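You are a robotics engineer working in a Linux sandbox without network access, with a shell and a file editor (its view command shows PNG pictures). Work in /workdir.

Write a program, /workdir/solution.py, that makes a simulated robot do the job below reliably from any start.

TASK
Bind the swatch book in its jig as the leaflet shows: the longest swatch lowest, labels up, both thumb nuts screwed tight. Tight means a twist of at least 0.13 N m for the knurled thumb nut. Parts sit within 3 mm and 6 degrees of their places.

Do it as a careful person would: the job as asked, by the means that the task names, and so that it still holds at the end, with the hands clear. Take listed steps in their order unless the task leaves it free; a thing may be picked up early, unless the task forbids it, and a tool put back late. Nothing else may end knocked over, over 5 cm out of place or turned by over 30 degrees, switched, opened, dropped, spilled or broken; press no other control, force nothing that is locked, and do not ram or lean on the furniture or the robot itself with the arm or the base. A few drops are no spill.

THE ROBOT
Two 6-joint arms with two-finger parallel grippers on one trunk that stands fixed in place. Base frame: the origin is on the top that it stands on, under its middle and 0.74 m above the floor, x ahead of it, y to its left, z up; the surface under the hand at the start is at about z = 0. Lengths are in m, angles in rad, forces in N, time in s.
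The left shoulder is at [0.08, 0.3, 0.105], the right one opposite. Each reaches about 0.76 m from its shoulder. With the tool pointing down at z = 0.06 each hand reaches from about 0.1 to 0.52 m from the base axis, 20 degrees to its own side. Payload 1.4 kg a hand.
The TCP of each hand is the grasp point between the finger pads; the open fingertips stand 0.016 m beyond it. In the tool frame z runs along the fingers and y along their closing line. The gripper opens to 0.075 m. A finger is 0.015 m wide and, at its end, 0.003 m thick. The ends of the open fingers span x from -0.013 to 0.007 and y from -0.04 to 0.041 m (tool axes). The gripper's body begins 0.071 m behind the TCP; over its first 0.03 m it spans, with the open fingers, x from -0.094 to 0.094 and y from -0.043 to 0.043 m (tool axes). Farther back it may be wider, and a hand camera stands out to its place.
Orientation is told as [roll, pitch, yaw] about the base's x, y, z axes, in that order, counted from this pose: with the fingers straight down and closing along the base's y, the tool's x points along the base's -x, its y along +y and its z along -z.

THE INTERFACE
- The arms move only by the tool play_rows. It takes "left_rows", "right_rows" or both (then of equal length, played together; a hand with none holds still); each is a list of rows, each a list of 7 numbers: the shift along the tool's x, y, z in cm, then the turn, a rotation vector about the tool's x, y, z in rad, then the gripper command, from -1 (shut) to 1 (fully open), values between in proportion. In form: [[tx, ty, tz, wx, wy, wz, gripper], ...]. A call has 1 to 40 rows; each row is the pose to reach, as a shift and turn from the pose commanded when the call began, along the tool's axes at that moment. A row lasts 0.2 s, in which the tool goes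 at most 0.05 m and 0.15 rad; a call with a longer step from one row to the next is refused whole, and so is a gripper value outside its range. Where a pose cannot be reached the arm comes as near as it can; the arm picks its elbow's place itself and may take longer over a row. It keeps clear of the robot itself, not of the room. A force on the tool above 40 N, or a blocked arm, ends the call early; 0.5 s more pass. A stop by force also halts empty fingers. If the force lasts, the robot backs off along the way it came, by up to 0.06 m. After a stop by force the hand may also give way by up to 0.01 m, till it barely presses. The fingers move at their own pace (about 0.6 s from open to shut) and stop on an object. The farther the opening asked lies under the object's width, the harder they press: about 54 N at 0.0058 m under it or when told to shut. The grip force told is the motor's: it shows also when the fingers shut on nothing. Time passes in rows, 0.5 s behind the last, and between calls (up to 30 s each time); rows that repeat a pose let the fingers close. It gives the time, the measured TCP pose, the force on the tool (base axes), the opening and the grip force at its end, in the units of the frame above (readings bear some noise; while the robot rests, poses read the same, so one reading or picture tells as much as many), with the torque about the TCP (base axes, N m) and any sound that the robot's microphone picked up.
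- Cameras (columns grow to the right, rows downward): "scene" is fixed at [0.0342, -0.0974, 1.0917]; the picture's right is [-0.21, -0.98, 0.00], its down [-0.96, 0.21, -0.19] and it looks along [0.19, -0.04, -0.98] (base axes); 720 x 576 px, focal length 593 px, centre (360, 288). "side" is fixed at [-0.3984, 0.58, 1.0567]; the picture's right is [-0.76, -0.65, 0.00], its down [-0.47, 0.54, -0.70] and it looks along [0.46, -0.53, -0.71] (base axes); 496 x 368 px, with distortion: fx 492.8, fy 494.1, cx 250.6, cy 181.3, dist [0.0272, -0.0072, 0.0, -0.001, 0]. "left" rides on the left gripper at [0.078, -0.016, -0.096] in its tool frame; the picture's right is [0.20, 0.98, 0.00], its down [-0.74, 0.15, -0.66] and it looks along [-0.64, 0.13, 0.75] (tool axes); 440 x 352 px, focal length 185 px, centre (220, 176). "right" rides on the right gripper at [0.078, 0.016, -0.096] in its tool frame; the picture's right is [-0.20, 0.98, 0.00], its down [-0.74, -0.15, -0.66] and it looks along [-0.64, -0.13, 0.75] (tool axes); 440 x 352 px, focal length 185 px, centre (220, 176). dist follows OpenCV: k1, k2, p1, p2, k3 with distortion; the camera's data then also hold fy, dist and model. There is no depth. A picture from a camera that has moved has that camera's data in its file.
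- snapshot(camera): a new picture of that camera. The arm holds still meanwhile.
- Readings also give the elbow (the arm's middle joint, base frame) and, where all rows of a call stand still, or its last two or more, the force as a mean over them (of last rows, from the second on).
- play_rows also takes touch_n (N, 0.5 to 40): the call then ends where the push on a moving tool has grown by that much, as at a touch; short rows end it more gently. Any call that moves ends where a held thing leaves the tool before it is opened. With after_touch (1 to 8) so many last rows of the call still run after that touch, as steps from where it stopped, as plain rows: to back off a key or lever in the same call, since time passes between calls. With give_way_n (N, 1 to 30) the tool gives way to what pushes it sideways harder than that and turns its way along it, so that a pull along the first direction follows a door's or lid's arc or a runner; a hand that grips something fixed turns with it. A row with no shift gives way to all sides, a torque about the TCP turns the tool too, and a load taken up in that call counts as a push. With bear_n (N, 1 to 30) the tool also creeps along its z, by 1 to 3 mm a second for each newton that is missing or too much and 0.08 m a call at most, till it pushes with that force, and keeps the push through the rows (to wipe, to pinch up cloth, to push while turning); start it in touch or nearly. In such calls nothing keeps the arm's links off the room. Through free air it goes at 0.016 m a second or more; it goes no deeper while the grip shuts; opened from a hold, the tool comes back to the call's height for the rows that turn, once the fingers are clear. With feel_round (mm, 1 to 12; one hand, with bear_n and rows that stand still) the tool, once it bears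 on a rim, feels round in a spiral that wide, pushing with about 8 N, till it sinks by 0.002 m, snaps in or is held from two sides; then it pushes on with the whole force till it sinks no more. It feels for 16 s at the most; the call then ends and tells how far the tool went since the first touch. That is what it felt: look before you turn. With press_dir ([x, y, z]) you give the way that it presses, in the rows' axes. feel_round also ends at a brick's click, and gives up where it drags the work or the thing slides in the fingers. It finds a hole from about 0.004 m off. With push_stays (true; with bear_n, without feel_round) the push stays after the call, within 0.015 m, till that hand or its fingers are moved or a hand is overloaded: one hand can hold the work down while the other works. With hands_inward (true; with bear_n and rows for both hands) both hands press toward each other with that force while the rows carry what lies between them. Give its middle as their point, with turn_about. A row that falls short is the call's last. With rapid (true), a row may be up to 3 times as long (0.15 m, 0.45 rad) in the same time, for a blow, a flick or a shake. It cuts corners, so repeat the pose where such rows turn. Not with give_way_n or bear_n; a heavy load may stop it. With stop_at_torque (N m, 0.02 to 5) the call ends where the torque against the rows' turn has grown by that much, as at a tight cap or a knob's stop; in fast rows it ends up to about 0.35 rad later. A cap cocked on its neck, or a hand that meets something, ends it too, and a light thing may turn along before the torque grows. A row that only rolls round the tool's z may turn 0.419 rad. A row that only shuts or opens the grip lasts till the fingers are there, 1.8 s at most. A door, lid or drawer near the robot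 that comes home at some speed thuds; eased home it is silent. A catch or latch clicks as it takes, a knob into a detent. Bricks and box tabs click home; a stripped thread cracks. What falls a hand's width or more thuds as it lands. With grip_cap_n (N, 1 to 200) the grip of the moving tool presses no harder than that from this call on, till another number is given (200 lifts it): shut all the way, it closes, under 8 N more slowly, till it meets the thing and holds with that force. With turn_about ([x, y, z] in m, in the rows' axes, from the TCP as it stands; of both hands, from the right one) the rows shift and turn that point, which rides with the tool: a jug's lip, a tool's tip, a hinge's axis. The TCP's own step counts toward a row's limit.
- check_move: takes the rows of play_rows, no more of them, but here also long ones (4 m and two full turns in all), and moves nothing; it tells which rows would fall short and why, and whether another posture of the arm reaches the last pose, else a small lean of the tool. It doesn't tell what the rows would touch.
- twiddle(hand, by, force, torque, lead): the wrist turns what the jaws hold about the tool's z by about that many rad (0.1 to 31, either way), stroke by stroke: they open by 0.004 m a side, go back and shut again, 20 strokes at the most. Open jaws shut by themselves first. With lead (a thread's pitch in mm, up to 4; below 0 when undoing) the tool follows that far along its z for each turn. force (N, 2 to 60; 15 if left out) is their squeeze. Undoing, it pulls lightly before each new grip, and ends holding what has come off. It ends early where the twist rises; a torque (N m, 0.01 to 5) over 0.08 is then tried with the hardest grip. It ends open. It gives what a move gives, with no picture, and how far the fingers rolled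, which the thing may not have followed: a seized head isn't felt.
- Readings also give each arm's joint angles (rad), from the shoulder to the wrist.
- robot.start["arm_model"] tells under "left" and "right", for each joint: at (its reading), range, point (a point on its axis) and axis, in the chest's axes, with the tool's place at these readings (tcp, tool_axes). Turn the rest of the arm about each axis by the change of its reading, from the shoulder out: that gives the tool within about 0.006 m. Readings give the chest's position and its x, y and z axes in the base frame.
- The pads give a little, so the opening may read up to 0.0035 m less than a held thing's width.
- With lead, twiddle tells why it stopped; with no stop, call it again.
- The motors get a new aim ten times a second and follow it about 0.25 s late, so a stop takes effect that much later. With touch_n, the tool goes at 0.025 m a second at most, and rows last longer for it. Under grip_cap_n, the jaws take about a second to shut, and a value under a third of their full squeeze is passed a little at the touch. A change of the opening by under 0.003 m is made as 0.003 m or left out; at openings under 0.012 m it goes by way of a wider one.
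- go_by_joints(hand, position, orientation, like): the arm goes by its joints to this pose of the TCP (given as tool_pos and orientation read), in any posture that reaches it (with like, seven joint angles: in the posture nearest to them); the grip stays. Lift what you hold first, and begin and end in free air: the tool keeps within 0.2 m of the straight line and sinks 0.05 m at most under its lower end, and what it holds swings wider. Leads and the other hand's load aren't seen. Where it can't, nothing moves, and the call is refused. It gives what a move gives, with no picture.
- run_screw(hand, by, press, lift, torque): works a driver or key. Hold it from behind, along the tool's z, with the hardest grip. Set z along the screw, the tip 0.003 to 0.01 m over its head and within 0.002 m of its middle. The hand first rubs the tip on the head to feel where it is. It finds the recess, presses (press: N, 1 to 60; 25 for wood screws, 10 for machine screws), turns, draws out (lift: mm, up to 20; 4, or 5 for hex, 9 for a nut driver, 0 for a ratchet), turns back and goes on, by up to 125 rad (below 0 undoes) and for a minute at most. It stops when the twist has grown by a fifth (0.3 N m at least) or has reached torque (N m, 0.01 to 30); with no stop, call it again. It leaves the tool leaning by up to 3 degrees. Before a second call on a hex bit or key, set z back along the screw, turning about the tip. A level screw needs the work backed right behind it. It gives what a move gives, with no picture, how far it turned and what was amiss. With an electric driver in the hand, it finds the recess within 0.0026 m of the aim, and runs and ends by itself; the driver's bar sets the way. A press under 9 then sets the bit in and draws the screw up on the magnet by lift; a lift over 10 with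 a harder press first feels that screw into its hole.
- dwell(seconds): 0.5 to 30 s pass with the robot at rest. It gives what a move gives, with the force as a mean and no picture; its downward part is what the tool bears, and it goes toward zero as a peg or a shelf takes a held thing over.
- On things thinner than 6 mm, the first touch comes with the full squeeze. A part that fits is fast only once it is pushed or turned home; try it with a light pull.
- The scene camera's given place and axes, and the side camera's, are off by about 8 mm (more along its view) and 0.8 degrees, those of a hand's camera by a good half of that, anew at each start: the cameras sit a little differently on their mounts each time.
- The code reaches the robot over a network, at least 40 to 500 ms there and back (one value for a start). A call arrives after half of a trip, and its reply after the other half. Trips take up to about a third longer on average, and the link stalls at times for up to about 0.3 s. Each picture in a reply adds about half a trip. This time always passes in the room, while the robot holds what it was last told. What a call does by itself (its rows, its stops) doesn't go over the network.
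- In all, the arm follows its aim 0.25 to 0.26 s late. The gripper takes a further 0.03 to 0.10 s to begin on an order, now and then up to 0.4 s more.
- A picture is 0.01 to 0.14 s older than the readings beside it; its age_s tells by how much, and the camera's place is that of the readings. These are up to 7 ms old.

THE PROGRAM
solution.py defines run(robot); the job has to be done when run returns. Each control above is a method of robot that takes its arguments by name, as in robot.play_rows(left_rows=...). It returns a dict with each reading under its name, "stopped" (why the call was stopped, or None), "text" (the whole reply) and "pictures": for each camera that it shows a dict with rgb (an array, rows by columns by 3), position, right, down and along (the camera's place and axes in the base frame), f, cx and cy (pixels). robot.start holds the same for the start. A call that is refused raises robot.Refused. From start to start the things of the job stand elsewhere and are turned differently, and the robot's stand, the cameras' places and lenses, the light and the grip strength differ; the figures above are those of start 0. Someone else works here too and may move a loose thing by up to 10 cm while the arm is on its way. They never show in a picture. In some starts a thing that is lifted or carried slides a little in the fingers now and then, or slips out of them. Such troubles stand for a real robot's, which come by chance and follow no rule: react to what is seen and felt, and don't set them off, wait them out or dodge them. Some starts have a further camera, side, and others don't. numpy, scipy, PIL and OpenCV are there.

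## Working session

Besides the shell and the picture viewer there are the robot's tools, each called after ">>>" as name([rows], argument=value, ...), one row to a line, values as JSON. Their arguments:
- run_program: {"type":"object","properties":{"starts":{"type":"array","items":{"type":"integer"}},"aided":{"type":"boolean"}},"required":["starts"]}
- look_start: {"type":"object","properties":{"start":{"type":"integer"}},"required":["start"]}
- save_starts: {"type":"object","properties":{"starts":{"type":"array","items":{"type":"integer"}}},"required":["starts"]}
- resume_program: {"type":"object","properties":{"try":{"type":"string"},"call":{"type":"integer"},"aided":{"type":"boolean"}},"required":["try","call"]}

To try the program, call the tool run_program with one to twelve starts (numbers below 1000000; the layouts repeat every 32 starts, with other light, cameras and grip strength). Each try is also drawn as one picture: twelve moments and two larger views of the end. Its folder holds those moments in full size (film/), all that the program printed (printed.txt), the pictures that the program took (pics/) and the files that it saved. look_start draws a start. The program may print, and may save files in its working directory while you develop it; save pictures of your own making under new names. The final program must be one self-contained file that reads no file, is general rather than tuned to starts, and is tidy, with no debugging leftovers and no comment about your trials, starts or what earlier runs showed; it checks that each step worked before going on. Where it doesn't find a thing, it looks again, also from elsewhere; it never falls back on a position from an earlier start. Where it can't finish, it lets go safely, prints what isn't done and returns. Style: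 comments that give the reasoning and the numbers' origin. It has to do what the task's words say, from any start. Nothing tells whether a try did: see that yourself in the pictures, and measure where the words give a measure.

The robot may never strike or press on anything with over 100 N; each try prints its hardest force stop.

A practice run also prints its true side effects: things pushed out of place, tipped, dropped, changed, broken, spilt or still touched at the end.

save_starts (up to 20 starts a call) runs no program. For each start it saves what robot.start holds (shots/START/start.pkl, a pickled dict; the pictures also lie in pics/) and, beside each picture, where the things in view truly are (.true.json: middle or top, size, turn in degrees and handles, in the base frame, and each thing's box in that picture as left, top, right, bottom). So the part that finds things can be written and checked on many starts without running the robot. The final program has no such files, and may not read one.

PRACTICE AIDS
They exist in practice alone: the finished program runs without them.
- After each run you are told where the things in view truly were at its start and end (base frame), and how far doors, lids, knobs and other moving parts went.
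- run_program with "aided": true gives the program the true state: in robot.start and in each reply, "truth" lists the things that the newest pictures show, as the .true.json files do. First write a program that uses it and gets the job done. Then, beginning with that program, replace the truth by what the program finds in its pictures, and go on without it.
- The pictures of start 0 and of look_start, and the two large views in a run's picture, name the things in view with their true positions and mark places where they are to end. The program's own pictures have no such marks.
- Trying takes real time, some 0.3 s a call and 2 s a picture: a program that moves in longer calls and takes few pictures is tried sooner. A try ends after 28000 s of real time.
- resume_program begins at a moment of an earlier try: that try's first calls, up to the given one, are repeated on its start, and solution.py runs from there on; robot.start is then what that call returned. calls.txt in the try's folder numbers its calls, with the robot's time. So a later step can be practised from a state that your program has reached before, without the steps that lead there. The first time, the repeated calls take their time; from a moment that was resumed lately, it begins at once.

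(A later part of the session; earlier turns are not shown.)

```bash
cd /workdir && cat src/room.py; sed -n 1,200p src/eyes.py
```

```text
# ---------------------------------------------------------------------------------------------- the room
FINGER = np.array([[6.6, 0, 15.8], [6.6, 3, 14.4], [0, 1.5, 14.7], [-6.1, 0, 13.6], [-6.1, 3, 13.6], [-13, 2, 6],
                   [7, 5, 4], [-4, 5, 4], [-22, 3, -4], [7, 7.5, -12], [-45, 3, -30], [7, 21, -46], [8, 25, -54]])
BODY = np.vstack([at_height(grid(np.linspace(-94, 94, 9), (-43, -21, 0, 21, 43)), -71),
                  at_height(grid((-94, 0, 94), (-43, 43)), -101), at_height(grid((60, 100), (-38, 38)), -120)])
# The robot refuses poses in which the gripper nears its own body. These balls (x, y, z, radius; left hand, camera
# first) give the same limit as its check_move does, to about 6 mm.
BALLS = np.array([[79, -19, -84, 21], [82, -16, -115, 24], [-11, 45, -63, 31], [-3, -48, -57, 26], [-89, -45, -81, 18],
                  [-101, 56, -128, 24], [-7, 38, -6, 22], [4, -37, 29, 17], [-44, 0, -166, 40]], float)


def gripper_points(opening):
    return np.vstack(Fingers(opening).both(FINGER) + [BODY])


def segment_distance(points, a, b):
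    along = np.clip((points - a) @ (b - a) / ((b - a) @ (b - a)), 0, 1)
    return np.linalg.norm(points - a - along[:, None] * (b - a), axis=1)


def robot_hulls(arms):
    """The robot as convex bodies: the pole's foot, and each arm's foot plate, links and gripper."""
    ball = 34 * np.vstack([np.eye(3), -np.eye(3), np.mgrid[-1:2:2, -1:2:2, -1:2:2].reshape(3, -1).T / 3 ** 0.5])
    hulls = [np.vstack([at_height(circle_rim(0, 0, 55, 12), 0), ball + [0, 0, 120]])]
    for arm in arms:
        places = chain(arm.side, arm.q)[1]
        joints = [places[0] * [1, 1, 0], *places[1:5]]
        hulls += [at_height(grid((-42, 42), (-104, 104)), 0) + joints[0], apply(arm.tool(), gripper_points(arm.opening))]
        hulls += [np.vstack([a + ball, b + ball]) for a, b in zip(joints, joints[1:])]
    return hulls


class Room:
    """Keeps an arm and its load off the leaflet, the wall that it leans on, the camera's pole and the robot."""

    def __init__(self, belief):
        self.belief = belief

    def gap(self, arm, q, shape):
        """The least distance to those things at the readings q, and the height of the shape's lowest point."""
        _, places, read = chain(arm.side, q)
        T = arm.tool(q)
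        points = apply(T, shape)
        links = np.vstack([np.linspace(places[2], places[3], 4), places[4], places[4] + 60 * T[:3, 2]])
        both, radius = np.vstack([points, links]), np.r_[np.zeros(len(points)), np.full(len(links), 40.0)]
        sheet = self.belief[JIG.name] @ self.belief[LEAFLET.name]
        up, across, over = apply(inv(sheet), both).T
        # The gripper's body is bulkier than its corners tell: it needs 14 mm more where it can meet the sheet.
        over -= np.clip(0.14 * up, 0, 14)
        wall = 175 - apply(inv(flat(*sheet[:3, 3], yaw_of(sheet))), both)[:, 0]
        foot = places[0] * [1, 1, 0]
        gaps = [np.minimum(np.maximum(over, np.abs(across) - LEAFLET.half), wall) - radius,
                np.hypot(*both[:, :2].T) - radius - 45, segment_distance(points, places[1], places[2]) - 30]
        gaps += [segment_distance(points * [1, side, 1], foot, places[0]) - 45 for side in (1, -1)]
        # The aims that the robot checks lead the readings by some 8 mm.
        balls, sizes = apply(read, BALLS[:, :3] * [1, arm.side, 1]), BALLS[:, 3] + 8
        gaps += [distance - sizes for distance in (
            segment_distance(balls, foot, foot + [0, 0, 64]) - 41, segment_distance(balls, places[1], places[2]) - 21,
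            np.linalg.norm(balls - places[1], axis=1) - 38, segment_distance(balls * [1, -1, 1], foot, places[0]) - 80,
            np.hypot(*balls[:, :2].T) - 55)]
        return min(map(np.min, gaps)), points[:, 2].min()

    def allows(self, arm, q, shape, spare=0.06):
        return margin(q) > spare and self.gap(arm, q, shape)[0] > 8

    def lifted(self, arm, q, shape, floor):
        """q raised till the shape is above the floor: straight up while the wrist allows it, then by the shoulder."""
        for _ in range(30):
            short = floor - self.gap(arm, q, shape)[1]
            if short < 0.5:
                break
            higher = inverse(arm.side, raised(forward(arm.side, q), min(short, 12)))
            q = higher if margin(higher) > min(margin(q), 0.08) - 1e-3 else arm.sunk(q, -min(short + 1, 12))
        return q

    def route(self, arm, a, b, shape, floor):
        """Readings to pass on the way from a to b."""
        least, floor = np.min([(14, floor), self.gap(arm, a, shape), self.gap(arm, b, shape)], axis=0) - [2, 3]

        def free(*stops):
            for p, q in zip(stops, stops[1:]):
                for r in np.linspace(p, q, 3 + int(np.abs((q - p) * [3, 3, 3, 2, 2, 1]).max() / 0.12)):
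                    gap, height = self.gap(arm, r, shape)
                    if gap < least or height < floor:
                        return False
            return True

        if free(a, b):
            return [b]
        rng = np.random.default_rng(0)
        for tries in range(400):
            wide = min(tries / 60, 1)
            vias = [a + (b - a) * np.clip(share + wide * rng.normal(0, 0.5, 6), 0, 1) for share in ([0.5], [0.2, 0.8])[tries % 2]]
            vias = [q - SHOULDER * rng.uniform(0.05, 0.2 + 0.3 * wide) + wide * rng.normal(0, 0.15, 6) for q in vias]
            if min(map(margin, vias)) > 0.05 and free(a, *vias, b):
                return vias + [b]
        raise Trouble('no free way for the arm')


class Table:
    """What the scene picture shows of the table top, on a grid of 4 mm."""

    XS, YS = np.arange(0, 720, 4.0), np.arange(-720, 720, 4.0)

    def __init__(self, view, camera):
        uv = view.pixel(apply(inv(camera), at_height(grid(self.XS, self.YS), 0)))
        tints = lookup(view.tints, uv).reshape(len(self.XS), len(self.YS), 3)
        window = np.ones((3, 3), np.uint8)
        even = (cv2.dilate(tints, window) - cv2.erode(tints, window)).max(2) < 0.14
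        grey = (np.abs(tints - [-0.05, 0, 0]) < [0.4, 0.07, 0.09]).all(2)
        bare = np.pad(even & grey & view.shows(uv).reshape(even.shape), 1)
        distance = 4 * cv2.distanceTransform(bare.astype(np.uint8), cv2.DIST_L2, 5)[1:-1, 1:-1]
        # Only the largest patch is the table: a small one may be the top of something grey.
        _, patches = cv2.connectedComponents((distance > 6).astype(np.uint8))
        self.distance = distance * (patches == np.bincount(patches[patches > 0], minlength=2).argmax())
        self.coloured = (np.abs(tints - [-0.1, 0, 0]) > [0.6, 0.1, 0.14]).any(2).astype(np.float32)

    def at(self, image, points):
        return lookup(image, (points[..., 1::-1] - [self.YS[0], self.XS[0]]) / 4)


# ---------------------------------------------------------------------------------------------- what is where
def find_near(view, part, T, S, slack, least=0.45):
    """Fits a part that is believed at T (camera frame, covariance S) but may be off by slack along its own axes."""
    own = np.kron(np.eye(2), T[:3, :3])
    wide = 1.5 * S + own @ np.diag(slack ** 2) @ own.T
    rng = np.random.default_rng(0)
    draws = rng.multivariate_normal(np.zeros(6), wide, 1500) * np.linspace(0, 1.4, 1500)[:, None] ** 0.5
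    poses = np.tile(T, (len(draws), 1, 1))
    poses[:, :3, :3] = Rotation.from_rotvec(draws[:, 3:]).as_matrix() @ T[:3, :3]
    poses[:, :3, 3] += draws[:, :3]
    spread = np.minimum(np.sqrt(np.diag(own.T @ wide @ own)), sigmas(5, 4, 0.07, 0.07))
    scores, poses = climb(view, part, poses[np.argsort(-score(view, part, poses, 5.0))[:6]], spread)
    fits = [Fit(view, part, start, T, wide) for start in (T, poses[0])]
    fit = max(fits, key=lambda fit: fit.agree)
    if fit.agree:
        fit.score = score(view, part, fit.T[None], 2.5)[0]
        note('  find', part.name, 'score', scores[0], fit.score, 'agree', fits[0].agree, fits[1].agree, 'off', own.T @ difference(fit.T, T) * [1, 1, 1, 100, 100, 100])  # dev
    # Shadows and like colours can take an edge away; the part is still there if its colours and marks fit well.
    return fit if fit.agree > 0.3 and fit.score > (least if fit.agree > 0.5 else 0.6) else None


def find_nut(view, nut, T, S):
    """A nut may stand on a face or lie on its side, turned any way. Gives the nut as it lies and its fit, or None."""
    def trial(shape, yaw):
        fit = find_near(view, shape, T @ flat(0, 0, 0, yaw), S, sigmas(7, 1, 0, 0.2) * shape.freedom + 0.001)
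        # Only a clearly better fit overrules what was believed.
        return fit.agree + 0.15 * (shape is nut) if fit else 0, shape, fit

    trials = [trial(nut, 0)]
    if trials[0][0] < 0.95:
        trials += [trial(nut.upright, 0)] + [trial(NutOnSide(nut.upright), k * pi / 6) for k in range(6)]
    agree, shape, fit = max(trials, key=lambda entry: entry[0])
    return shape, (fit if agree > 0.7 else None)


def ink(view, part, T, points, aside, share):
    """How much these points of a card's face stand out from the face beside them; None if they are not in sight."""
    uv = view.pixel(apply(T, [at_height(points, part.thick), at_height(points + aside, part.thick)]))
    shown = view.shows(uv).all(0)
    if shown.mean() < 0.7:
        return None
    return np.quantile(np.linalg.norm(np.subtract(*lookup(view.tints, uv)), axis=1)[shown], 1 - share)


def shows_bore(view, face):
    """Whether the face of a nut, at this pose in the camera's frame, is darker in its middle than all round."""
    middle, ring = (lookup(view.tints, view.pixel(apply(face, at_height(circle_rim(0, 0, r, 12), 0))))[:, 0] for r in (0.8, 5.5))
    note('  bore', np.percentile(ring, 20) - middle.mean())  # dev
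    return np.percentile(ring, 20) - middle.mean() > 0.15


def posture(view, part, T):
    """Reads from its print or bore which way up a part lies. Gives it as it lies, and whether its ends are swapped."""
    if isinstance(part, NutOnSide):
        x, y, z = inv(T)[:3, 3]
        face = T @ pose(rot_y(pi / 2), (np.sign(x) * part.x1, 0, part.half))
        return part, abs(x) > 0.4 * hypot(y, z) and shows_bore(view, face) != (x > 0)
    if part in NUTS:
        return part.face_down() if not part.tip and shows_bore(view, T @ flat(0, 0, part.thick)) else part, False
    # White on a colour stands out by 0.23 or more, and a bare back by 0.13 at most. The thin black print of the white
    # swatch does so by only 0.15, and only where a millimetre takes up a pixel.
    sharp = np.linalg.norm(np.subtract(*view.pixel(apply(T, [[part.x0, 0, 0], [part.x0 + 1, 0, 0]])))) > 0.9
    if part.print and not part.tip and (sharp or not part.pale):
        contrast = ink(view, part, T, *part.print)
        note('  ink', contrast)  # dev
        if contrast is not None and contrast < (0.14 if part.pale else 0.18):
            return part.face_down(), False
    if part is HEADER:
        ends = [ink(view, part, T @ flat(0, 0, 0, yaw), *part.print_ends) for yaw in (0, pi)]
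        note('  ends', ends[0], ends[1])  # dev
        return part, None not in ends and ends[1] > ends[0] + 0.1
    return part, False


def count_near(T, places):
    """How many of the places lie within 25 mm of T."""
    return sum(np.linalg.norm(T[:2, 3] - at) < 25 for at in places)


class Overview:
    """The fixed camera. Like an arm, it gives views, its pose, and the names of what that pose depends on."""

    names = ['scene']

    def __init__(self, robot, belief):
        self.robot, self.belief, self.greys = robot, belief, []

    def camera(self):
        return self.belief['scene']

    def view(self):
        return View(self.robot.snapshot(camera='scene')['pictures']['scene'], self.greys)


class World:
    """Where the parts are: lying about, in a hand or in the book."""

    def __init__(self, belief):
        self.belief = belief
        self.lying, self.bound, self.misses, self.lost, self.rest = [], [], [], set(), None
        # Parts that may lie on others, the uppermost last. The white swatch has no slot on the rests.
        self.strays = [SWATCHES[-1]]

    def level(self, count=None):
        """Height of the book's top, or of its first parts, over the board's underside."""
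        return sum(part.thick for part in self.bound[:count] if part not in NUTS)

    def post(self, nut):
        """The post that the nut is on, or the next free one."""
        nuts = [part for part in self.bound if part in NUTS]
        return HOLES[nuts.index(nut) if nut in nuts else len(nuts)]

    def hide_nuts(self, view, book):
        for nut in NUTS:
            if nut in self.bound:
                view.hide(book @ flat(*self.post(nut), self.level()), nut.corners(POST_TOP - self.level() + nut.thick), 1)

    def hide_brass(self, view, book):
        """Leaves out what could be taken for a loose nut: the posts, their nuts and the book's orange and yellow steps."""
        self.hide_nuts(view, book)
        for x, y in HOLES if self.bound else ():
            view.hide(book @ flat(x, y, POST_TOP), [[0, 0, 0], [0, 0, self.level() - POST_TOP]], 2)
        if SWATCHES[5] in self.bound:
            steps = np.minimum(SWATCHES[4].corners(2 * SWATCHES[4].thick), [SWATCHES[6].x0, np.inf, np.inf])
            view.hide(book @ flat(0, 0, self.level(5)), steps, 1)

    def miss(self, part):
        self.misses.append((part, self.belief[part.name][:2, 3]))
        self.lose(part)

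    def lose(self, part):
        if part in self.lying:
            self.lying.remove(part)
        self.lost.add(part)
        self.strays = [other for other in self.strays if other != part] + [part.upright]

    def where(self, name):
        """The book's and the leaflet's poses are kept in the jig's frame, so that they follow when that is corrected."""
        return self.belief[JIG.name] @ self.belief[name] if name in ('book', LEAFLET.name) else self.belief[name]

    def seen_by(self, eye, name):
        return inv(eye.camera()) @ self.where(name)

    def sight(self, eye, name):
        """What predicts a thing's pose in a camera's frame, and the entries of the belief that this depends on."""
        return (lambda: self.seen_by(eye, name)), eye.names + [name] + [JIG.name] * (name == 'book')

    def refine(self, eye, view, part):
        T, S = self.belief.spread(*self.sight(eye, part.name))
        fit = Fit(view, part, T, T, S, (2, 1.5, 1.5))
        if fit.agree > 0.4:
            self.belief.learn(*self.sight(eye, part.name), fit)

    def find_jig(self, eye, view, least_score):
        # The task puts the scene camera's errors at 8 mm, more along its view, and 0.8 degrees.
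        self.belief.restart('scene', view.T, sigmas(10, 14, 0.016, 0.016))
        found = search(view, view.T, JIG, 0)
        if not found or found[0][0] < least_score:
            return False
        T = found[0][1]
        T = flat(*T[:2, 3], 0, (yaw_of(T) + pi / 2) % pi - pi / 2)
        self.belief.restart(JIG.name, T, sigmas(40, 0.2, 0.001, 0.3))
        self.refine(eye, view, JIG)
        self.belief.restart('book', BOOK_IN_JIG, np.zeros(6))
        # The leaflet stands behind the jig, and its pose is kept in the jig's frame.
        jig = self.seen_by(eye, JIG.name)
        starts = np.array([jig @ flat(x, y, 0, yaw) @ LEAFLET.SLANT
                           for x, y in grid(range(140, 260, 10), range(-120, 121, 10)) for yaw in np.arange(-3, 4) * 0.03])
        sheet = starts[score(view, LEAFLET, starts, 8.0).argmax()]
        axes = np.kron(np.eye(2), jig[:3, :3])
        fit = Fit(view, LEAFLET, sheet, sheet, axes @ np.diag(sigmas(10, 0.1, 0.001, 0.05) ** 2) @ axes.T, (6, 5, 4, 3))
        self.belief.restart(LEAFLET.name, inv(jig) @ (fit.T if fit.agree else sheet), np.zeros(6))
        note('jig', found[0][0], self.belief[JIG.name][:3, 3], yaw_of(T), 'leaflet', self.belief[LEAFLET.name][:3, 3])  # dev
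        return True

    def find_on_table(self, eye, view, part, on_others, least_shown, least_score):
        """Searches the whole table. What is known is left out, unless the part may have fallen on it."""
        shown, camera = view.hidden.copy(), eye.camera()
        # Bright metal looks like many things, so the strip is first sought on the rest that it shares with the header.
        beside_header = part is STRIP and not on_others
        if beside_header and self.rest is None:
            return
        view.hide(self.seen_by(eye, LEAFLET.name), LEAFLET.corners())
        if part in NUTS:
            self.hide_brass(view, self.seen_by(eye, 'book'))
        for other in self.lying:
            if not on_others or np.linalg.norm(np.subtract(other.colours[0], part.colours[0])) < 0.35:
                view.hide(self.seen_by(eye, other.name), other.corners(POST_TOP if other is BOARD else None), 1)
        on_book_too = bool(self.bound) and on_others and (part not in NUTS or STRIP in self.bound)
        if self.bound and not on_book_too:
            view.hide(self.seen_by(eye, 'book'), BOARD.corners(POST_TOP), 1)
        # Each guess has a height, and how unsure that and the tilt are.
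        if part in self.strays:
            guesses = [(0 if part in NUTS else 8, 8, 0.12)]
        else:
            guesses = [(0 if part in NUTS or part is BOARD else REST_TOP, 0.3, 0.003)]
        if on_book_too:
            guesses.append((JIG_TOP + (self.level() + POST_TOP) / 2, 20, 0.2))
```

```bash
cd /workdir && sed -n 200,360p src/eyes.py; cat src/dev.py
```

```text
            guesses.append((JIG_TOP + (self.level() + POST_TOP) / 2, 20, 0.2))
        found = []
        for guess, around in zip(guesses, (self.rest if beside_header else None, self.where('book')[:3, 3])):
            for fits, T in search(view, camera, part, guess[0], around, 110):
                on_book = on_book_too and BOARD.covers(self.where('book'), apply(T, at_height(part.face, 0)), 0).mean() > 0.3
                if on_book == (guess is not guesses[0]):
                    # A place where the hand has looked in vain counts for less, one near the last known for more.
                    fits -= 0.2 * (1 - 0.5 ** count_near(T, [at for missed, at in self.misses if missed == part]))
                    if part.name in self.belief.mean:
                        fits += 0.08 * np.exp(-np.sum((T - self.belief[part.name])[:2, 3] ** 2) / 150 ** 2)
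                    found.append((fits, T, guess))
        fits, T, (z, height, tilt) = max(found, key=lambda entry: entry[0], default=(0, np.eye(4), guesses[0]))
        view.hidden = shown
        in_sight = view.shows(view.pixel(apply(inv(camera) @ T, at_height(part.rim, 0)))).mean()
        note('scene', eye.names[0], part.name, fits, T[:3, 3], yaw_of(T), 'in sight', in_sight)  # dev
        if fits > least_score and in_sight >= least_shown:
            if part.name not in self.belief.mean:
                # Should the part get lost, what merely looks like it now must not be taken for it then.
                places = []
                for other, U, _ in found:
                    if other > 0.55 and not count_near(U, places) and not part.covers(T, apply(U, at_height(part.face, 0)), 0).any():
                        places.append(U[:2, 3])
                self.misses += [(part, at) for at in places]
                self.rest = T[:2, 3] if part is HEADER else self.rest
            yaw = yaw_of(T)
            if not part.two_ended:
                # From so far, the header and the strip are taken to lie the way round that they last did.
                was = yaw_of(self.belief.mean.get(part.name, self.belief[JIG.name]))
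                yaw = was + (yaw - was + pi / 2) % pi - pi / 2
            self.belief.restart(part.name, flat(*T[:2, 3], z, yaw), sigmas(40, height, tilt, 0.3) * part.freedom)
            self.refine(eye, view, part)
            # The hand does not see the far end of a long swatch, but a white label on a colour shows even from here.
            readable = part in self.lost and part in SWATCHES
            self.lying.append(posture(view, part, self.seen_by(eye, part.name))[0] if readable else part)

    def as_it_lies(self, part):
        return self.lying[self.lying.index(part)]

    def overlap(self, a, b, room):
        A, B = self.belief[a.name], self.belief[b.name]
        return b.covers(B, apply(A, at_height(a.rim, 0)), room).any() or a.covers(A, apply(B, at_height(b.rim, 0)), room).any()

    def lies_on(self, part):
        """A stray part that has to go before this one can be lifted or, for the jig, before it can be used."""
        later = self.strays[self.strays.index(part) + 1:] if part in self.strays else self.strays
        return next((other for other in later[::-1] if other in self.lying and self.overlap(other, part, 3)), None)

    def in_the_way(self, part, points):
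        """What these points of the gripper would meet: the jig with the book in it, or else a lying part."""
        things = [(JIG, self.belief[JIG.name])]
        things += [(other, self.where('book') @ flat(0, 0, self.level(count))) for count, other in enumerate(self.bound)
                   if other not in NUTS]
        for other, T in things + [(other, self.belief[other.name]) for other in self.lying if other != part]:
            heights = apply(inv(T), points)[:, 2]
            # The fingertips reach a little under a card, and heights err: what it lies on must not count.
            met = other.covers(T, points, 2) & (heights < other.thick - 4)
            if other == BOARD:
                met |= POSTS.covers(T, points, 12) & (heights < POST_TOP + 6)
            if met.any():
                return other if other in self.lying else JIG
        return None

    def hide_strays(self, arm, view, part):
        for other in self.strays:
            if other != part and other in self.lying:
                view.hide(self.seen_by(arm, other.name), other.corners())

    def see_lying(self, arm, part):
        view = arm.view()
        predict, names = self.sight(arm, part.name)
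        T, S = self.belief.spread(predict, names)
        if part in NUTS:
            self.hide_brass(view, self.seen_by(arm, 'book'))
            seen, fit = find_nut(view, part, T, S)
        else:
            # A card that has fallen may lean on the edge of a rest or of the book.
            slacks = [sigmas(7, 2, 0.02, 0.08)] + [sigmas(10, 8, 0.25, 0.2)] * (part in self.lost)
            fits = [fit for slack in slacks if (fit := find_near(view, part, T, S, slack))]
            seen, fit = part, max(fits, key=lambda fit: fit.agree + 0.1 * (fit is fits[0]), default=None)
        if not fit:
            self.miss(part)
            raise Trouble(f'the {part.name} is not where it was')
        seen, swapped = posture(view, seen, fit.T) if part in self.lost or part is HEADER else (seen, False)
        if seen is not part or swapped or not self.belief.learn(predict, names, fit):
            note('  moved', self.belief.surprise)  # dev
            fit.T = fit.T @ flat(0, 0, 0, pi * swapped)
            self.belief.restart(part.name, arm.camera() @ fit.T, sigmas(20, 8, 0.1, 0.3) * seen.freedom)
            self.belief.learn(predict, names, fit)
        if seen is not part or swapped:
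            self.lying[self.lying.index(part)] = seen
            note('POSTURE', part.name, type(seen).__name__, seen.tip, swapped, level=0)  # dev
            raise Trouble(f'the {part.name} lies another way than it seemed')

    def see_held(self, arm, view):
        """Measures how the part sits in the fingers, where it may have slid or swung."""
        def predict():
            return inv(self.belief[arm.mount]) @ self.belief['held']

        part, names = arm.held, [arm.mount, 'held']
        self.belief.loosen('held', [0.12, 0.03, 0.08, 0.0005, 0.003, 0.0005])
        slack = np.array([3, 0.3, 2, 0.006, 0.06, 0.006])
        fit = find_near(view, part, *self.belief.spread(predict, names), slack)
        fit = fit or find_near(view, part, *self.belief.spread(predict, names), 4 * slack)
        if fit and fit.agree > 0.5 and not self.belief.learn(predict, names, fit, 16):
            note('  slid', self.belief.surprise)  # dev
            self.belief.loosen('held', slack)
            self.belief.learn(predict, names, fit, np.inf)
        note('  held', self.belief['held'][:3, 3], rotvec(self.belief['held'][:3, :3] @ DOWN) * 100, self.belief.surprise)  # dev
        for hull in part.hulls():
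            view.hide(predict(), hull, 3)
        return fit is not None

    def see_book(self, arm, view):
        """Places the hand against the jig, and the posts in the jig."""
        predict, names = self.sight(arm, 'book')
        self.hide_nuts(view, predict())
        shown = view.hidden.copy()
        self.hide_strays(arm, view, JIG)
        if self.bound:
            for hull in BOARD.hulls():
                view.hide(predict(), hull, 2)
            for count, part in enumerate(self.bound[1:len(STACK) + 1], 1):
                view.hide(predict() @ flat(0, 0, self.level(count)), part.corners(), 3)
        jig = self.sight(arm, JIG.name)
        # A held part leaves too little of the jig in sight for a search, but its long sides still place the hand.
        fit = find_near(view, JIG, *self.belief.spread(*jig), sigmas(1, 1, 0.005, 0.005), 0 if arm.held else 0.45)
        seen = bool(fit) and fit.agree > 0.5 and self.belief.learn(*jig, fit)
        if not seen and fit and fit.agree > 0.8:
            # So clear a sight of the jig is right, and it is the arm that stands further off than its model allows.
            self.belief.loosen(arm.jitter, 3 * arm.JITTER)
            seen = self.belief.learn(*jig, fit)
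        note('  jig', seen, self.belief.surprise)  # dev
        view.hidden = shown
        if self.bound and not arm.held:
            T, S = self.belief.spread(predict, names)
            shape = Posts(self.level())
            fit = Fit(view, shape, T, T, S + np.diag(sigmas(0.5, 0.3, 0.002, 0.01) ** 2), (3, 2, 1.5))
            if fit.agree > 0.5:
                self.belief.learn(predict, names, fit)
            if fit.agree: note('  posts', fit.agree, self.belief.surprise, difference(self.belief['book'], BOOK_IN_JIG) * [1, 1, 1, 100, 100, 100])  # dev
        return seen

    def see_in_place(self, arm, view, part):
        """Whether the part lies on top of the book, or the board in the jig."""
        T, S = self.belief.spread(*self.sight(arm, 'book'))
        T = T @ flat(0, 0, self.level())
        fit = find_near(view, part, T, S, sigmas(1.5, 2, 0.03, 0.03))
        off = difference(inv(T) @ fit.T, np.eye(4)) if fit else np.full(6, 99.0)
        note('  in place', part.name, 'off', off * [1, 1, 1, 100, 100, 100])  # dev
        # A board that has missed its seat lies 6 mm higher, or tilts by 0.032 rad with one end on a fence. A card can
        # only be on both posts or far off, but a dark one's far end is hard to tell from the dark one under it.
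        if part is BOARD:
            return (np.abs(off) < [3.5, 3.5, 2.5, 0.035, 0.023, 0.035]).all()
        return (np.abs(off) < sigmas(5, 9, 0.1, 0.08)).all() and off[2] < (POST_TOP - self.level()) / 2


# dev hooks
import pickle, time, traceback, zlib
NOTES, VIEWS, CALLS, STATES = [], [], [], {}
def fmt(x):
    if isinstance(x, (np.ndarray, list, tuple)): return '[' + ' '.join(fmt(v) for v in np.ravel(x)) + ']'
    if isinstance(x, (float, np.floating)): return f'{x:.2f}' if abs(x) < 2 else f'{x:.1f}'
    return str(x)
def note(*a, level=1):
    NOTES.append((level, len(CALLS), ' '.join(map(fmt, a))))
def keep_view(view):
    VIEWS.append((len(CALLS), view.trace))
ALL = [BOARD] + STACK + NUTS
def pack(x, job):
    if isinstance(x, Part): return ('#part', (ALL.index(x), 0 if x is x.upright else 1 if isinstance(x, NutOnSide) else 2))
    if isinstance(x, Table): return ('#table', x.__dict__)
    if isinstance(x, Arm): return ('#arm', job.arms.index(x))
    if isinstance(x, (list, tuple, set)): return type(x)(pack(v, job) for v in x)
    if isinstance(x, dict): return {k: pack(v, job) for k, v in x.items() if k not in ('robot', 'belief', 'room', 'world', 'arms', 'overview', 'pictures', 'truth', 'sweeps')}
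    return x
def unpack(x, job):
    if isinstance(x, tuple) and len(x) == 2 and isinstance(x[0], str) and x[0] == '#table':
        t = Table.__new__(Table); t.__dict__.update(x[1]); return t
    if isinstance(x, tuple) and len(x) == 2 and isinstance(x[0], str) and x[0] == '#part' and isinstance(x[1], tuple):
        part = ALL[x[1][0]]; return (lambda: part, lambda: NutOnSide(part), part.face_down)[x[1][1]]()
    if isinstance(x, tuple) and len(x) == 2 and isinstance(x[0], str) and x[0][0] == '#': return (ALL if x[0] == '#part' else job.arms)[x[1]]
    if isinstance(x, (list, tuple, set)): return type(x)(unpack(v, job) for v in x)
    if isinstance(x, dict): return {k: unpack(v, job) for k, v in x.items()}
    return x
BASE = [0]
def checkpoint(job, part):
    STATES[ALL.index(part) if isinstance(part, Part) else part] = (BASE[0] + len(CALLS), zlib.compress(pickle.dumps([pack(o.__dict__, job) for o in (job, job.belief, job.world, *job.arms)])))
def restore(robot, blob):
    state = pickle.loads(zlib.decompress(blob)); robot.start = state[3]['reply']; job = Job(robot)
    for o, d in zip((job, job.belief, job.world, *job.arms), state): o.__dict__.update(unpack(d, job))
    return job
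class Recorder:
    def __init__(s, robot): s.r = robot; s.start = robot.start; s.Refused = robot.Refused
    def __getattr__(s, name):
        def call(**kw):
            try: reply = getattr(s.r, name)(**kw)
            except s.r.Refused as e:
                CALLS.append((name, kw, {'refused': str(e)})); raise
            CALLS.append((name, kw, {k: ({c: {a: b for a, b in p.items() if a != 'rgb'} for c, p in v.items()} if k == 'pictures' else v) for k, v in reply.items()}))
            return reply
        return call
real_run = run
def run(robot):
    try: real_run(Recorder(robot))
    except Exception:
        note('CRASH', traceback.format_exc()[-700:], level=0)
    finally:
        start = {k: v for k, v in robot.start.items() if k != 'pictures'}
        pickle.dump(dict(start=start, calls=CALLS, states=STATES, notes=NOTES, views=[(n, [(t[0].__class__.__name__,) + t[1:] for t in tr]) for n, tr in VIEWS]), open('log.pkl', 'wb'))
        open('notes.txt', 'w').write('\n'.join(f'{l} {n} {t}' for l, n, t in NOTES) + '\n')
        print('calls', len(CALLS), 'troubles', sum(t.startswith('TROUBLE') for _, _, t in NOTES), [t[-150:] for _, _, t in NOTES if t.startswith('CRASH')])
```

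```bash
cd /workdir && sed -n 1,380p src/job.py
```

```text
# ---------------------------------------------------------------------------------------------- the job
CARRY_GRIP = 25
# The fingers slip on the knurl at 0.006 to 0.009 N m for each newton of grip, so the grip limits the twist: the light
# one can't force a thread that has started badly, and the firm one gives at least twice what the task asks.
LIGHT_GRIP, FIRM_GRIP, TIGHT = 12, 50, 0.13
# The thread's pitch, and how far the post's tip enters a nut before the thread takes.
PITCH, LEAD_IN = 1.0, 2.0
PARKED = 2.35
DRAG = 50
# Holes and jig leave about 1 mm of play all round, so tries on a lattice of 1.5 mm miss no place. The nearest come
# first; lengthwise the camera errs most, and mostly so that the part lands short.
PECKS = sorted(((1.5 * i + 0.75 * (j % 2), 1.3 * j) for i in range(-3, 4) for j in range(-2, 3)),
               key=lambda peck: hypot(peck[0] - 0.5, 1.3 * peck[1] + 0.1))[:14]


Picking = namedtuple('Picking', 'cost arm grasp slant direct obstacle')


def grasps(part):
    """Poses of the tool in the part's frame, each with a cost: upright and between the holes is best."""
    for turn in part.turns:
        for pitch in np.radians((0, -10, 10, -20, 20, -30, 30) + ((-36, 36) if part.tip else (-42,))):
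            R = rot_z(turn) @ rot_y(pitch) @ DOWN
            pad, lowest = R @ [0, 0, 12], (FINGER @ R.T)[:, 2].min()
            for rank, x in enumerate(part.grips):
                yield pose(R, (x - pad[0], -pad[1], -part.reach_below - lowest)), 4 * pitch ** 2 + 0.25 * rank


def slants(part, G):
    """The pads set a nut square to them, so the hand may come at it leaning sideways: these turns, each with a cost."""
    yield np.eye(4), 0
    for angle in (-0.2, 0.2) if part in NUTS else ():
        middle = flat(0, 0, part.thick / 2)
        yield middle @ pose(rot(angle * np.cross(G[:3, 1], [0, 0, 1]))) @ inv(middle), 1.5


def stance(part, G):
    """How to set down a part that lies the wrong way up, so that it topples on to its usual footprint.

    It is None if the grasp G does not allow that, because the hand would meet the table."""
    points = np.vstack([at_height(part.rim, 0), at_height(part.rim, part.thick)])
    for axis in (G[:3, 1], -G[:3, 1]):
        R, way = rot(part.tip * axis), np.cross(axis, [0, 0, 1])
        foot = min(points @ R.T, key=lambda point: point[2])
        T = pose(R, way * ((points @ way).min() - foot @ way) - [0, 0, foot[2]])
        heights = apply(T @ G, gripper_points(opening_for(part)))[:, 2]
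        if heights.min() > 1 and heights[-len(BODY):].min() > 12 and (way[0] > 0.9 or not isinstance(part, NutOnSide)):
            return T
    return None


UPRIGHT = next(grasps(NUTS[0]))[0]


def turn_of(tool):
    return yaw_of(tool @ pose(DOWN))


def strain(q):
    """A cost that grows as a joint nears the end of its range, and as the elbow straightens or folds: stretched out
    the arm moves in jerks, and folded its gripper comes near its own foot."""
    return 4 * max(0.25 - margin(q), 0) + 6 * max(-0.72 - q[2], 0) + 4 * max(q[2] - 0.75, 0)


def opening_for(part):
    return min(2 * part.half + 15, 75)


def holds(arm, part):
    # The pads give by up to 3.5 mm.
    return any(-4 < arm.opening - width < 2 for width in part.widths)


class Job:
    def __init__(self, robot):
        self.robot, self.belief = robot, Belief()
        self.arms = [Arm(robot, self.belief, name) for name in ('left', 'right')]
        self.overview, self.room, self.world = Overview(robot, self.belief), Room(self.belief), World(self.belief)
        self.table, self.failed, self.sweeps, self.tight = None, [], {}, []
        self.rehearsed, self.origin, self.fallen = (None, None), None, None
        self.turned, self.free_twists, self.hindered = 0.0, [], []

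    # ------------------------------------------------------------------------------------------ getting about
    def shape(self, arm, part=None, in_hand=None):
        """Points on the gripper and on what it holds, in the tool's frame."""
        if part is None and arm.held:
            part, in_hand = arm.held, self.belief['held']
        if part is None:
            return gripper_points(arm.opening)
        return np.vstack([gripper_points(opening_for(part)), apply(in_hand, at_height(part.rim[::4], 0))])

    def reach(self, arm, T):
        q = arm.solve(T)
        if margin(q) < 0.02:
            raise Trouble(f'the {arm.name} arm cannot take up the pose')
        return q

    def travel(self, arm, q):
        """Takes the arm over everything to a place above q; the other arm goes out of the way first."""
        for other in self.arms:
            if other is not arm:
                self.park(other)
        if arm.parked:
            arm.parked = False
            arm.anchor()
            arm.go(arm.tucked(arm.q[0]), 1.5)
            arm.go(self.tucked_near(arm, q), 1.5)
        shape = self.shape(arm)
        # The posts are the tallest thing within reach, till a nut sits on one.
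        floor = JIG_TOP + POST_TOP + 6 + NUTS[0].thick * (STRIP in self.world.bound) + min(2.5 * arm.doubt(q), 30)
        start, end = (self.room.lifted(arm, at, shape, floor) for at in (arm.q, q))
        if np.abs(start - arm.q).max() > 0.01:
            arm.go(self.room.lifted(arm, arm.q, shape, self.room.gap(arm, arm.q, shape)[1] + 12), 0.5, True)
            arm.go(start)
        for stop in self.room.route(arm, start, end, shape, floor):
            arm.go(stop, 1.0 if arm.held else 1.4)

    @staticmethod
    def tucked_near(arm, q):
        # Further inwards than 0.6 rad the tucked wrist would come near the camera's pole.
        return arm.tucked(arm.side * max(arm.side * q[0], -0.6))

    def park(self, arm, bearing=PARKED):
        """Swings the arm aside, out of the scene camera's view and the other arm's way."""
        if arm.parked == bearing:
            return
        if arm.parked or JIG.name not in self.belief.mean:
            arm.anchor()
            arm.go(arm.tucked(arm.q[0]), 1.5)
        else:
            self.travel(arm, self.tucked_near(arm, arm.q))
        arm.parked = True
        arm.go(arm.tucked(arm.side * bearing), 1.5)
        if bearing == PARKED:
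            arm.go(arm.polar(arm.side * bearing, 380, 160, -0.2), 1.5)
        arm.parked = bearing

    def look_round(self, eye):
        """A view of the table in which the robot itself is left out."""
        view = eye.view()
        if JIG.name in self.belief.mean:
            for hull in robot_hulls(arm for arm in self.arms if arm is not eye):
                view.hide(inv(eye.camera()), hull)
        return view

    def survey(self, needed):
        """Finds the parts whose places are unknown, or at least the needed one.

        The arms hide some of the table, and from any one place a part may glint white. So the arms shift for more
        looks, and their own cameras look too. In a second round even a poor likeness is worth a visit by the hand."""
        world = self.world
        for least_score, least_shown in ((0.58, 0.7), (0.42, 0.3)):
            for bearing in (PARKED, 1.5, 0.4, -0.6):
                for arm in self.arms:
                    self.park(arm, bearing)
                if JIG.name not in self.belief.mean and not world.find_jig(self.overview, self.overview.view(), least_score):
                    continue
                view = self.look_round(self.overview)
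                if bearing == PARKED or self.table is None:
                    self.table = Table(view, self.overview.camera())
                    for part in SEARCH_ORDER:
                        if part not in world.lying + world.bound:
                            world.find_on_table(self.overview, view, part, part.name in self.belief.mean, 0.75, 0.58)
                for eye in [self.overview] + self.arms * (bearing != PARKED):
                    if needed not in world.lying:
                        world.lose(needed)
                        seen = view if eye is self.overview else self.look_round(eye)
                        world.find_on_table(eye, seen, needed, True, least_shown, least_score)
                if needed in world.lying:
                    return
        raise Trouble(f'the {needed.name} is nowhere to be seen')

    # ------------------------------------------------------------------------------------------ planning
    def book(self):
        return self.world.where('book')

    def sweep(self, arm, nut):
        """The first and the last turn of the widest clockwise stroke that the hand can make about the nut's post."""
        if (arm, nut) not in self.sweeps:
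            turns = np.arange(64) * -pi / 32
            qs = [arm.solve(self.book() @ flat(*self.world.post(nut), POST_TOP - 3, turn) @ UPRIGHT, 1) for turn in turns]
            free = [self.room.allows(arm, q, gripper_points(40), 0.07) for q in qs]
            runs = [(next(n for n in range(64) if not free[(k + n) % 64]), turns[k]) for k in range(64)]
            count, first = max(runs)
            self.sweeps[arm, nut] = first, first - max(count - 1, 0) * pi / 32
        return self.sweeps[arm, nut]

    def span(self, arm, nut):
        first, last = self.sweep(arm, nut)
        return first - last

    def binding(self, arm, part, G):
        """The cost of binding the part from the grasp G, and its pose over the book; None if it can't be done.

        For a part that lies the wrong way up it is the cost of tipping it over."""
        if part.tip:
            T = stance(part, G)
            return None if T is None else (1 + 2 * (T @ G)[2, 2], T)
        if part in NUTS:
            if G[2, 2] > -cos(0.08) or self.span(arm, part) < 0.7:
                return None
            place = flat(*self.world.post(part), POST_TOP, self.sweep(arm, part)[0] - turn_of(G))
            return 0.4 * (4.2 - self.span(arm, part)), place
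        # The domed pin begins to guide the board a little above the fences.
        place = flat(0, 0, FENCE + 1.2 if part is BOARD else POST_TOP)
        qs = [arm.solve(self.book() @ T @ G, 1) for T in (place, flat(0, 0, self.world.level()))]
        if all(self.room.allows(arm, q, self.shape(arm, part, inv(G))) for q in qs):
            return max(map(strain, qs)), place
        return None

    def pickings(self, part):
        """The ways to pick the part up, best first. A direct one needs no second grasp on the way to the book."""
        options, lies, fingers = [], self.belief[part.name], gripper_points(opening_for(part))
        for arm in self.arms:
            spare = 0.06 + 0.4 * min(arm.unsure(), 0.15)
            for G, lean in grasps(part):
                for slant, cost in slants(part, G):
                    q = arm.solve(lies @ slant @ G, 1)
                    if not self.room.allows(arm, q, fingers, spare) or not self.room.allows(arm, arm.sunk(q, -35), fingers, 0.02):
                        continue
                    points = apply(lies @ slant @ G, fingers)
                    obstacle = self.world.in_the_way(part, points)
                    binding = self.binding(arm, part, G)
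                    cost += lean + strain(q) + (lean + binding[0] if binding else 3 + 3 * bool(part.tip))
                    cost += 20 * bool(obstacle) + 5 * (obstacle is JIG) + 0.1 * bool(arm.parked)
                    # Beside a part on the table the fingertips may land on a rest.
                    low = points[points[:, 2] < REST_TOP - 3]
                    cost += 3 * self.table.at(self.table.coloured, low).mean() if len(low) else 0
                    for other, r, before in self.failed:
                        cost += 1.5 * (other is arm) * np.exp(-(np.abs(q - r).max() / 0.3) ** 2)
                        cost += 1.5 * np.exp(-(min(np.linalg.norm(points[0] - tip) for tip in before) / 10) ** 2)
                    options.append(Picking(cost, arm, G, slant, bool(binding), obstacle))
        return sorted(options, key=lambda option: option.cost)

    def free_spot(self, arm, part, G, standing):
        """A bare place on the table to set the part down in this stance, from which one of the arms can take it on."""
        after = part if standing[2, 2] == 1 else part.upright
        ends = [(2 * cost + binding[0], other, H) for other in self.arms for H, cost in grasps(after)
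                if (binding := self.binding(other, after, H))]
        ends = sorted(ends, key=lambda end: end[0])[:24]
        hand = apply(standing @ G, gripper_points(opening_for(part)))
        outline = at_height(np.vstack([part.rim[::2, :2], part.face, hand[-len(BODY):][hand[-len(BODY):, 2] < 25, :2]]), 0)
        middles, options = grid(np.arange(120, 520, 20), np.arange(-560, 561, 20)), []
        known = [(other, self.belief[other.name]) for other in self.world.lying + [JIG] if other != part]
        for yaw in np.arange(24) * pi / 12:
            points = (outline @ rot_z(yaw).T)[None] + at_height(middles, 0)[:, None]
            room = self.table.at(self.table.distance, points).min(1)
            for other, T in known:
                room[other.covers(T, points.reshape(-1, 3), 14).reshape(len(middles), -1).any(1)] = 0
            for middle, free in zip(middles[room > 12], room[room > 12]):
                T = flat(*middle, 0, yaw)
                q = arm.solve(T @ standing @ G, 0)
                if margin(q) > 0.08:
                    cost = strain(q) + (24 if part.tip else 8) / free + np.linalg.norm(middle - self.book()[:2, 3]) / 600
                    onward = [(end + strain(r), other, r) for end, other, H in ends if margin(r := other.solve(T @ H, 0)) > 0.08]
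                    options += [(cost + end, T, q, other, r) for end, other, r in onward]
        for _, T, q, other, r in sorted(options, key=lambda option: option[0])[:3000]:
            if (self.room.allows(arm, q, self.shape(arm, part, inv(G))) and self.room.allows(other, r, gripper_points(75), 0.13)
                    and not self.world.in_the_way(part, apply(T, hand))):
                return T
        return None

    # ------------------------------------------------------------------------------------------ fine moves
    def approach(self, arm, goal, frame, guides, gaps, look, tolerance):
        """Brings a frame that rides with the tool to gaps[-1] above its goal, so that the shoulder alone lands it there.

        The big joints stick and then jump by millimetres. So the wrist takes out the last error, and the landing
        is left to one joint while friction holds the other five."""
        def miss(q):
            lean = np.where(SHOULDER, 1, arm.lean)
            for _ in range(3):
                off = apply(inv(goal()) @ arm.tool(q, lean) @ frame(), guides) - guides
                q = arm.sunk(q, off[:, 2].mean())
            return off[:, :2].ravel()

        def step_to(gap):
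            arm.go(arm.sunk(self.reach(arm, goal() @ inv(frame())), -gap), 0.6)

        for gap in gaps:
            step_to(gap)
            look()
        for _ in range(3):
            moved_by = np.abs(miss(arm.q)).max()
            for _ in range(10):
                error, height = miss(arm.q), self.height(arm, goal(), frame())
                note('  trim', error, 'h', height)  # dev
                if height < gaps[-1] - 4.5:
                    self.sink(arm, goal(), frame(), -gaps[-1])
                    continue
                if np.abs(error).max() < tolerance:
                    break
                slope = np.array([miss(arm.q + 0.01 * way) - error for way in np.eye(6)[3:]]).T / 0.01
                step = np.linalg.solve(slope.T @ slope + 20 * np.eye(3), -slope.T @ error)
                if np.abs(step[:2]).max() > 0.025 or height > 2 * gaps[-1]:
                    step_to(gaps[-1])
                    continue
                wanted = np.abs(step) * np.abs(slope).max(0) > 0.45 * tolerance
                step += arm.backlash()[3:] * (np.sign(step) - arm.lean[3:])
                arm.nudge(np.r_[0, 0, 0, wanted * np.clip(step, -0.016, 0.016)])
            if moved_by < max(tolerance, 1.2):
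                break
            look()
        if np.abs(miss(arm.q)).max() > 4:
            raise Trouble(f'the {arm.name} arm does not come to rest where it should')

    @staticmethod
    def height(arm, goal, frame):
        return (inv(goal) @ arm.tool() @ frame)[2, 3]

    def sink(self, arm, goal, frame, depth):
        """Lowers the frame by the shoulder to depth under its goal; tells how far it fell short. The arm gives
        about 0.6 N a millimetre, so meeting something on the way is gentle."""
        drop = self.height(arm, goal, frame) + depth
        arm.go(arm.sunk(arm.q, drop), 0.3, drop > 0)
        return self.height(arm, goal, frame) + depth

    def straight(self, arm, T, pace):
        """Moves the tool along a straight line."""
        now = arm.tool()
        arm.go(self.reach(arm, T), pace, True, self.reach(arm, moved(now, difference(T, now) / 2)))

    # ------------------------------------------------------------------------------------------ handling
    def pick(self, part, way):
        arm, G, fingers = way.arm, way.slant @ way.grasp, gripper_points(opening_for(part))
        pad = flat(*(G @ [0, 0, 12, 1])[:2], 0)
        frame = inv(G) @ pad

        def goal():
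            return self.belief[part.name] @ pad

        def look():
            self.world.see_lying(arm, part)

        # Till this way of picking has worked, it counts as one that failed.
        T = self.belief[part.name] @ G
        self.failed.append((arm, self.reach(arm, T), apply(T, [tip[0] for tip in Fingers(opening_for(part)).both(FINGER)])))
        self.travel(arm, self.failed[-1][1])
        arm.open(opening_for(part))
        look()
        if self.world.in_the_way(part, apply(self.belief[part.name] @ G, fingers)):
            self.give_up(part, f'there is no room for the fingers beside the {part.name}')
        guides = np.zeros((1, 3)) if part in NUTS else at_height(HOLES, 0)
        self.approach(arm, goal, lambda: frame, guides, (part.thick + 28, part.thick + 8), look, 1.2)
        short = self.sink(arm, goal(), frame, 0)
        if short > 1:
            short = self.sink(arm, goal(), frame, short) - short
        note('  down, short', short)  # dev
        # A finger that has landed on a rest's low plate slides off it as the fingers close.
        if short > (4 if part in NUTS else 7):
            self.give_up(part, f'the fingers meet something beside the {part.name}')
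        arm.shut(CARRY_GRIP)
        note('  shut', arm.opening, arm.reply[arm.name + '_grasp_force'])  # dev
        if not holds(arm, part):
            arm.open(opening_for(part))
            self.give_up(part, f'the fingers missed the {part.name}')
        # The fingers centre the part and turn it square to them, but they leave its tilt as it is.
        held, square = inv(arm.tool()) @ self.belief[part.name] @ way.slant, way.grasp[:3, :3]
        turn = rotvec(held[:3, :3] @ square)
        held = pose(rot(turn - held[:3, 2] * (held[:3, 2] @ turn)) @ square.T, held[:3, 3] * [1, 0, 1])
        self.belief.restart('held', held, np.array([0.8, 0.4, 0.8, 0.008, 0.02, 0.01 * part.freedom[5]]))
        arm.held, self.origin = part, self.belief[part.name]
        self.world.lying.remove(part)
        self.hindered.clear()
        self.look_at_held(arm)

    def give_up(self, part, why):
        self.hindered.append(part)
        raise Trouble(why)

    def drag(self, part):
        """Draws a part that the fingers can't get round towards the bare table, with their tips on its face."""
        self.survey(part)
        lies = self.belief[part.name]
        rim, normals = apply(lies, at_height(part.rim, 0)), at_height(part.rim[:, 2:], 0) @ lies[:3, :3].T
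        bare = np.mean([self.table.at(self.table.distance, rim + out * normals) > 0 for out in (15, 25, 35)], axis=0)
        # Where all sides are alike, it goes towards the robot.
        way = (bare @ normals / len(rim) - 0.05 * lies[:3, 3] / np.linalg.norm(lies[:3, 3])) * [1, 1, 0]
        way *= DRAG / np.linalg.norm(way)
```

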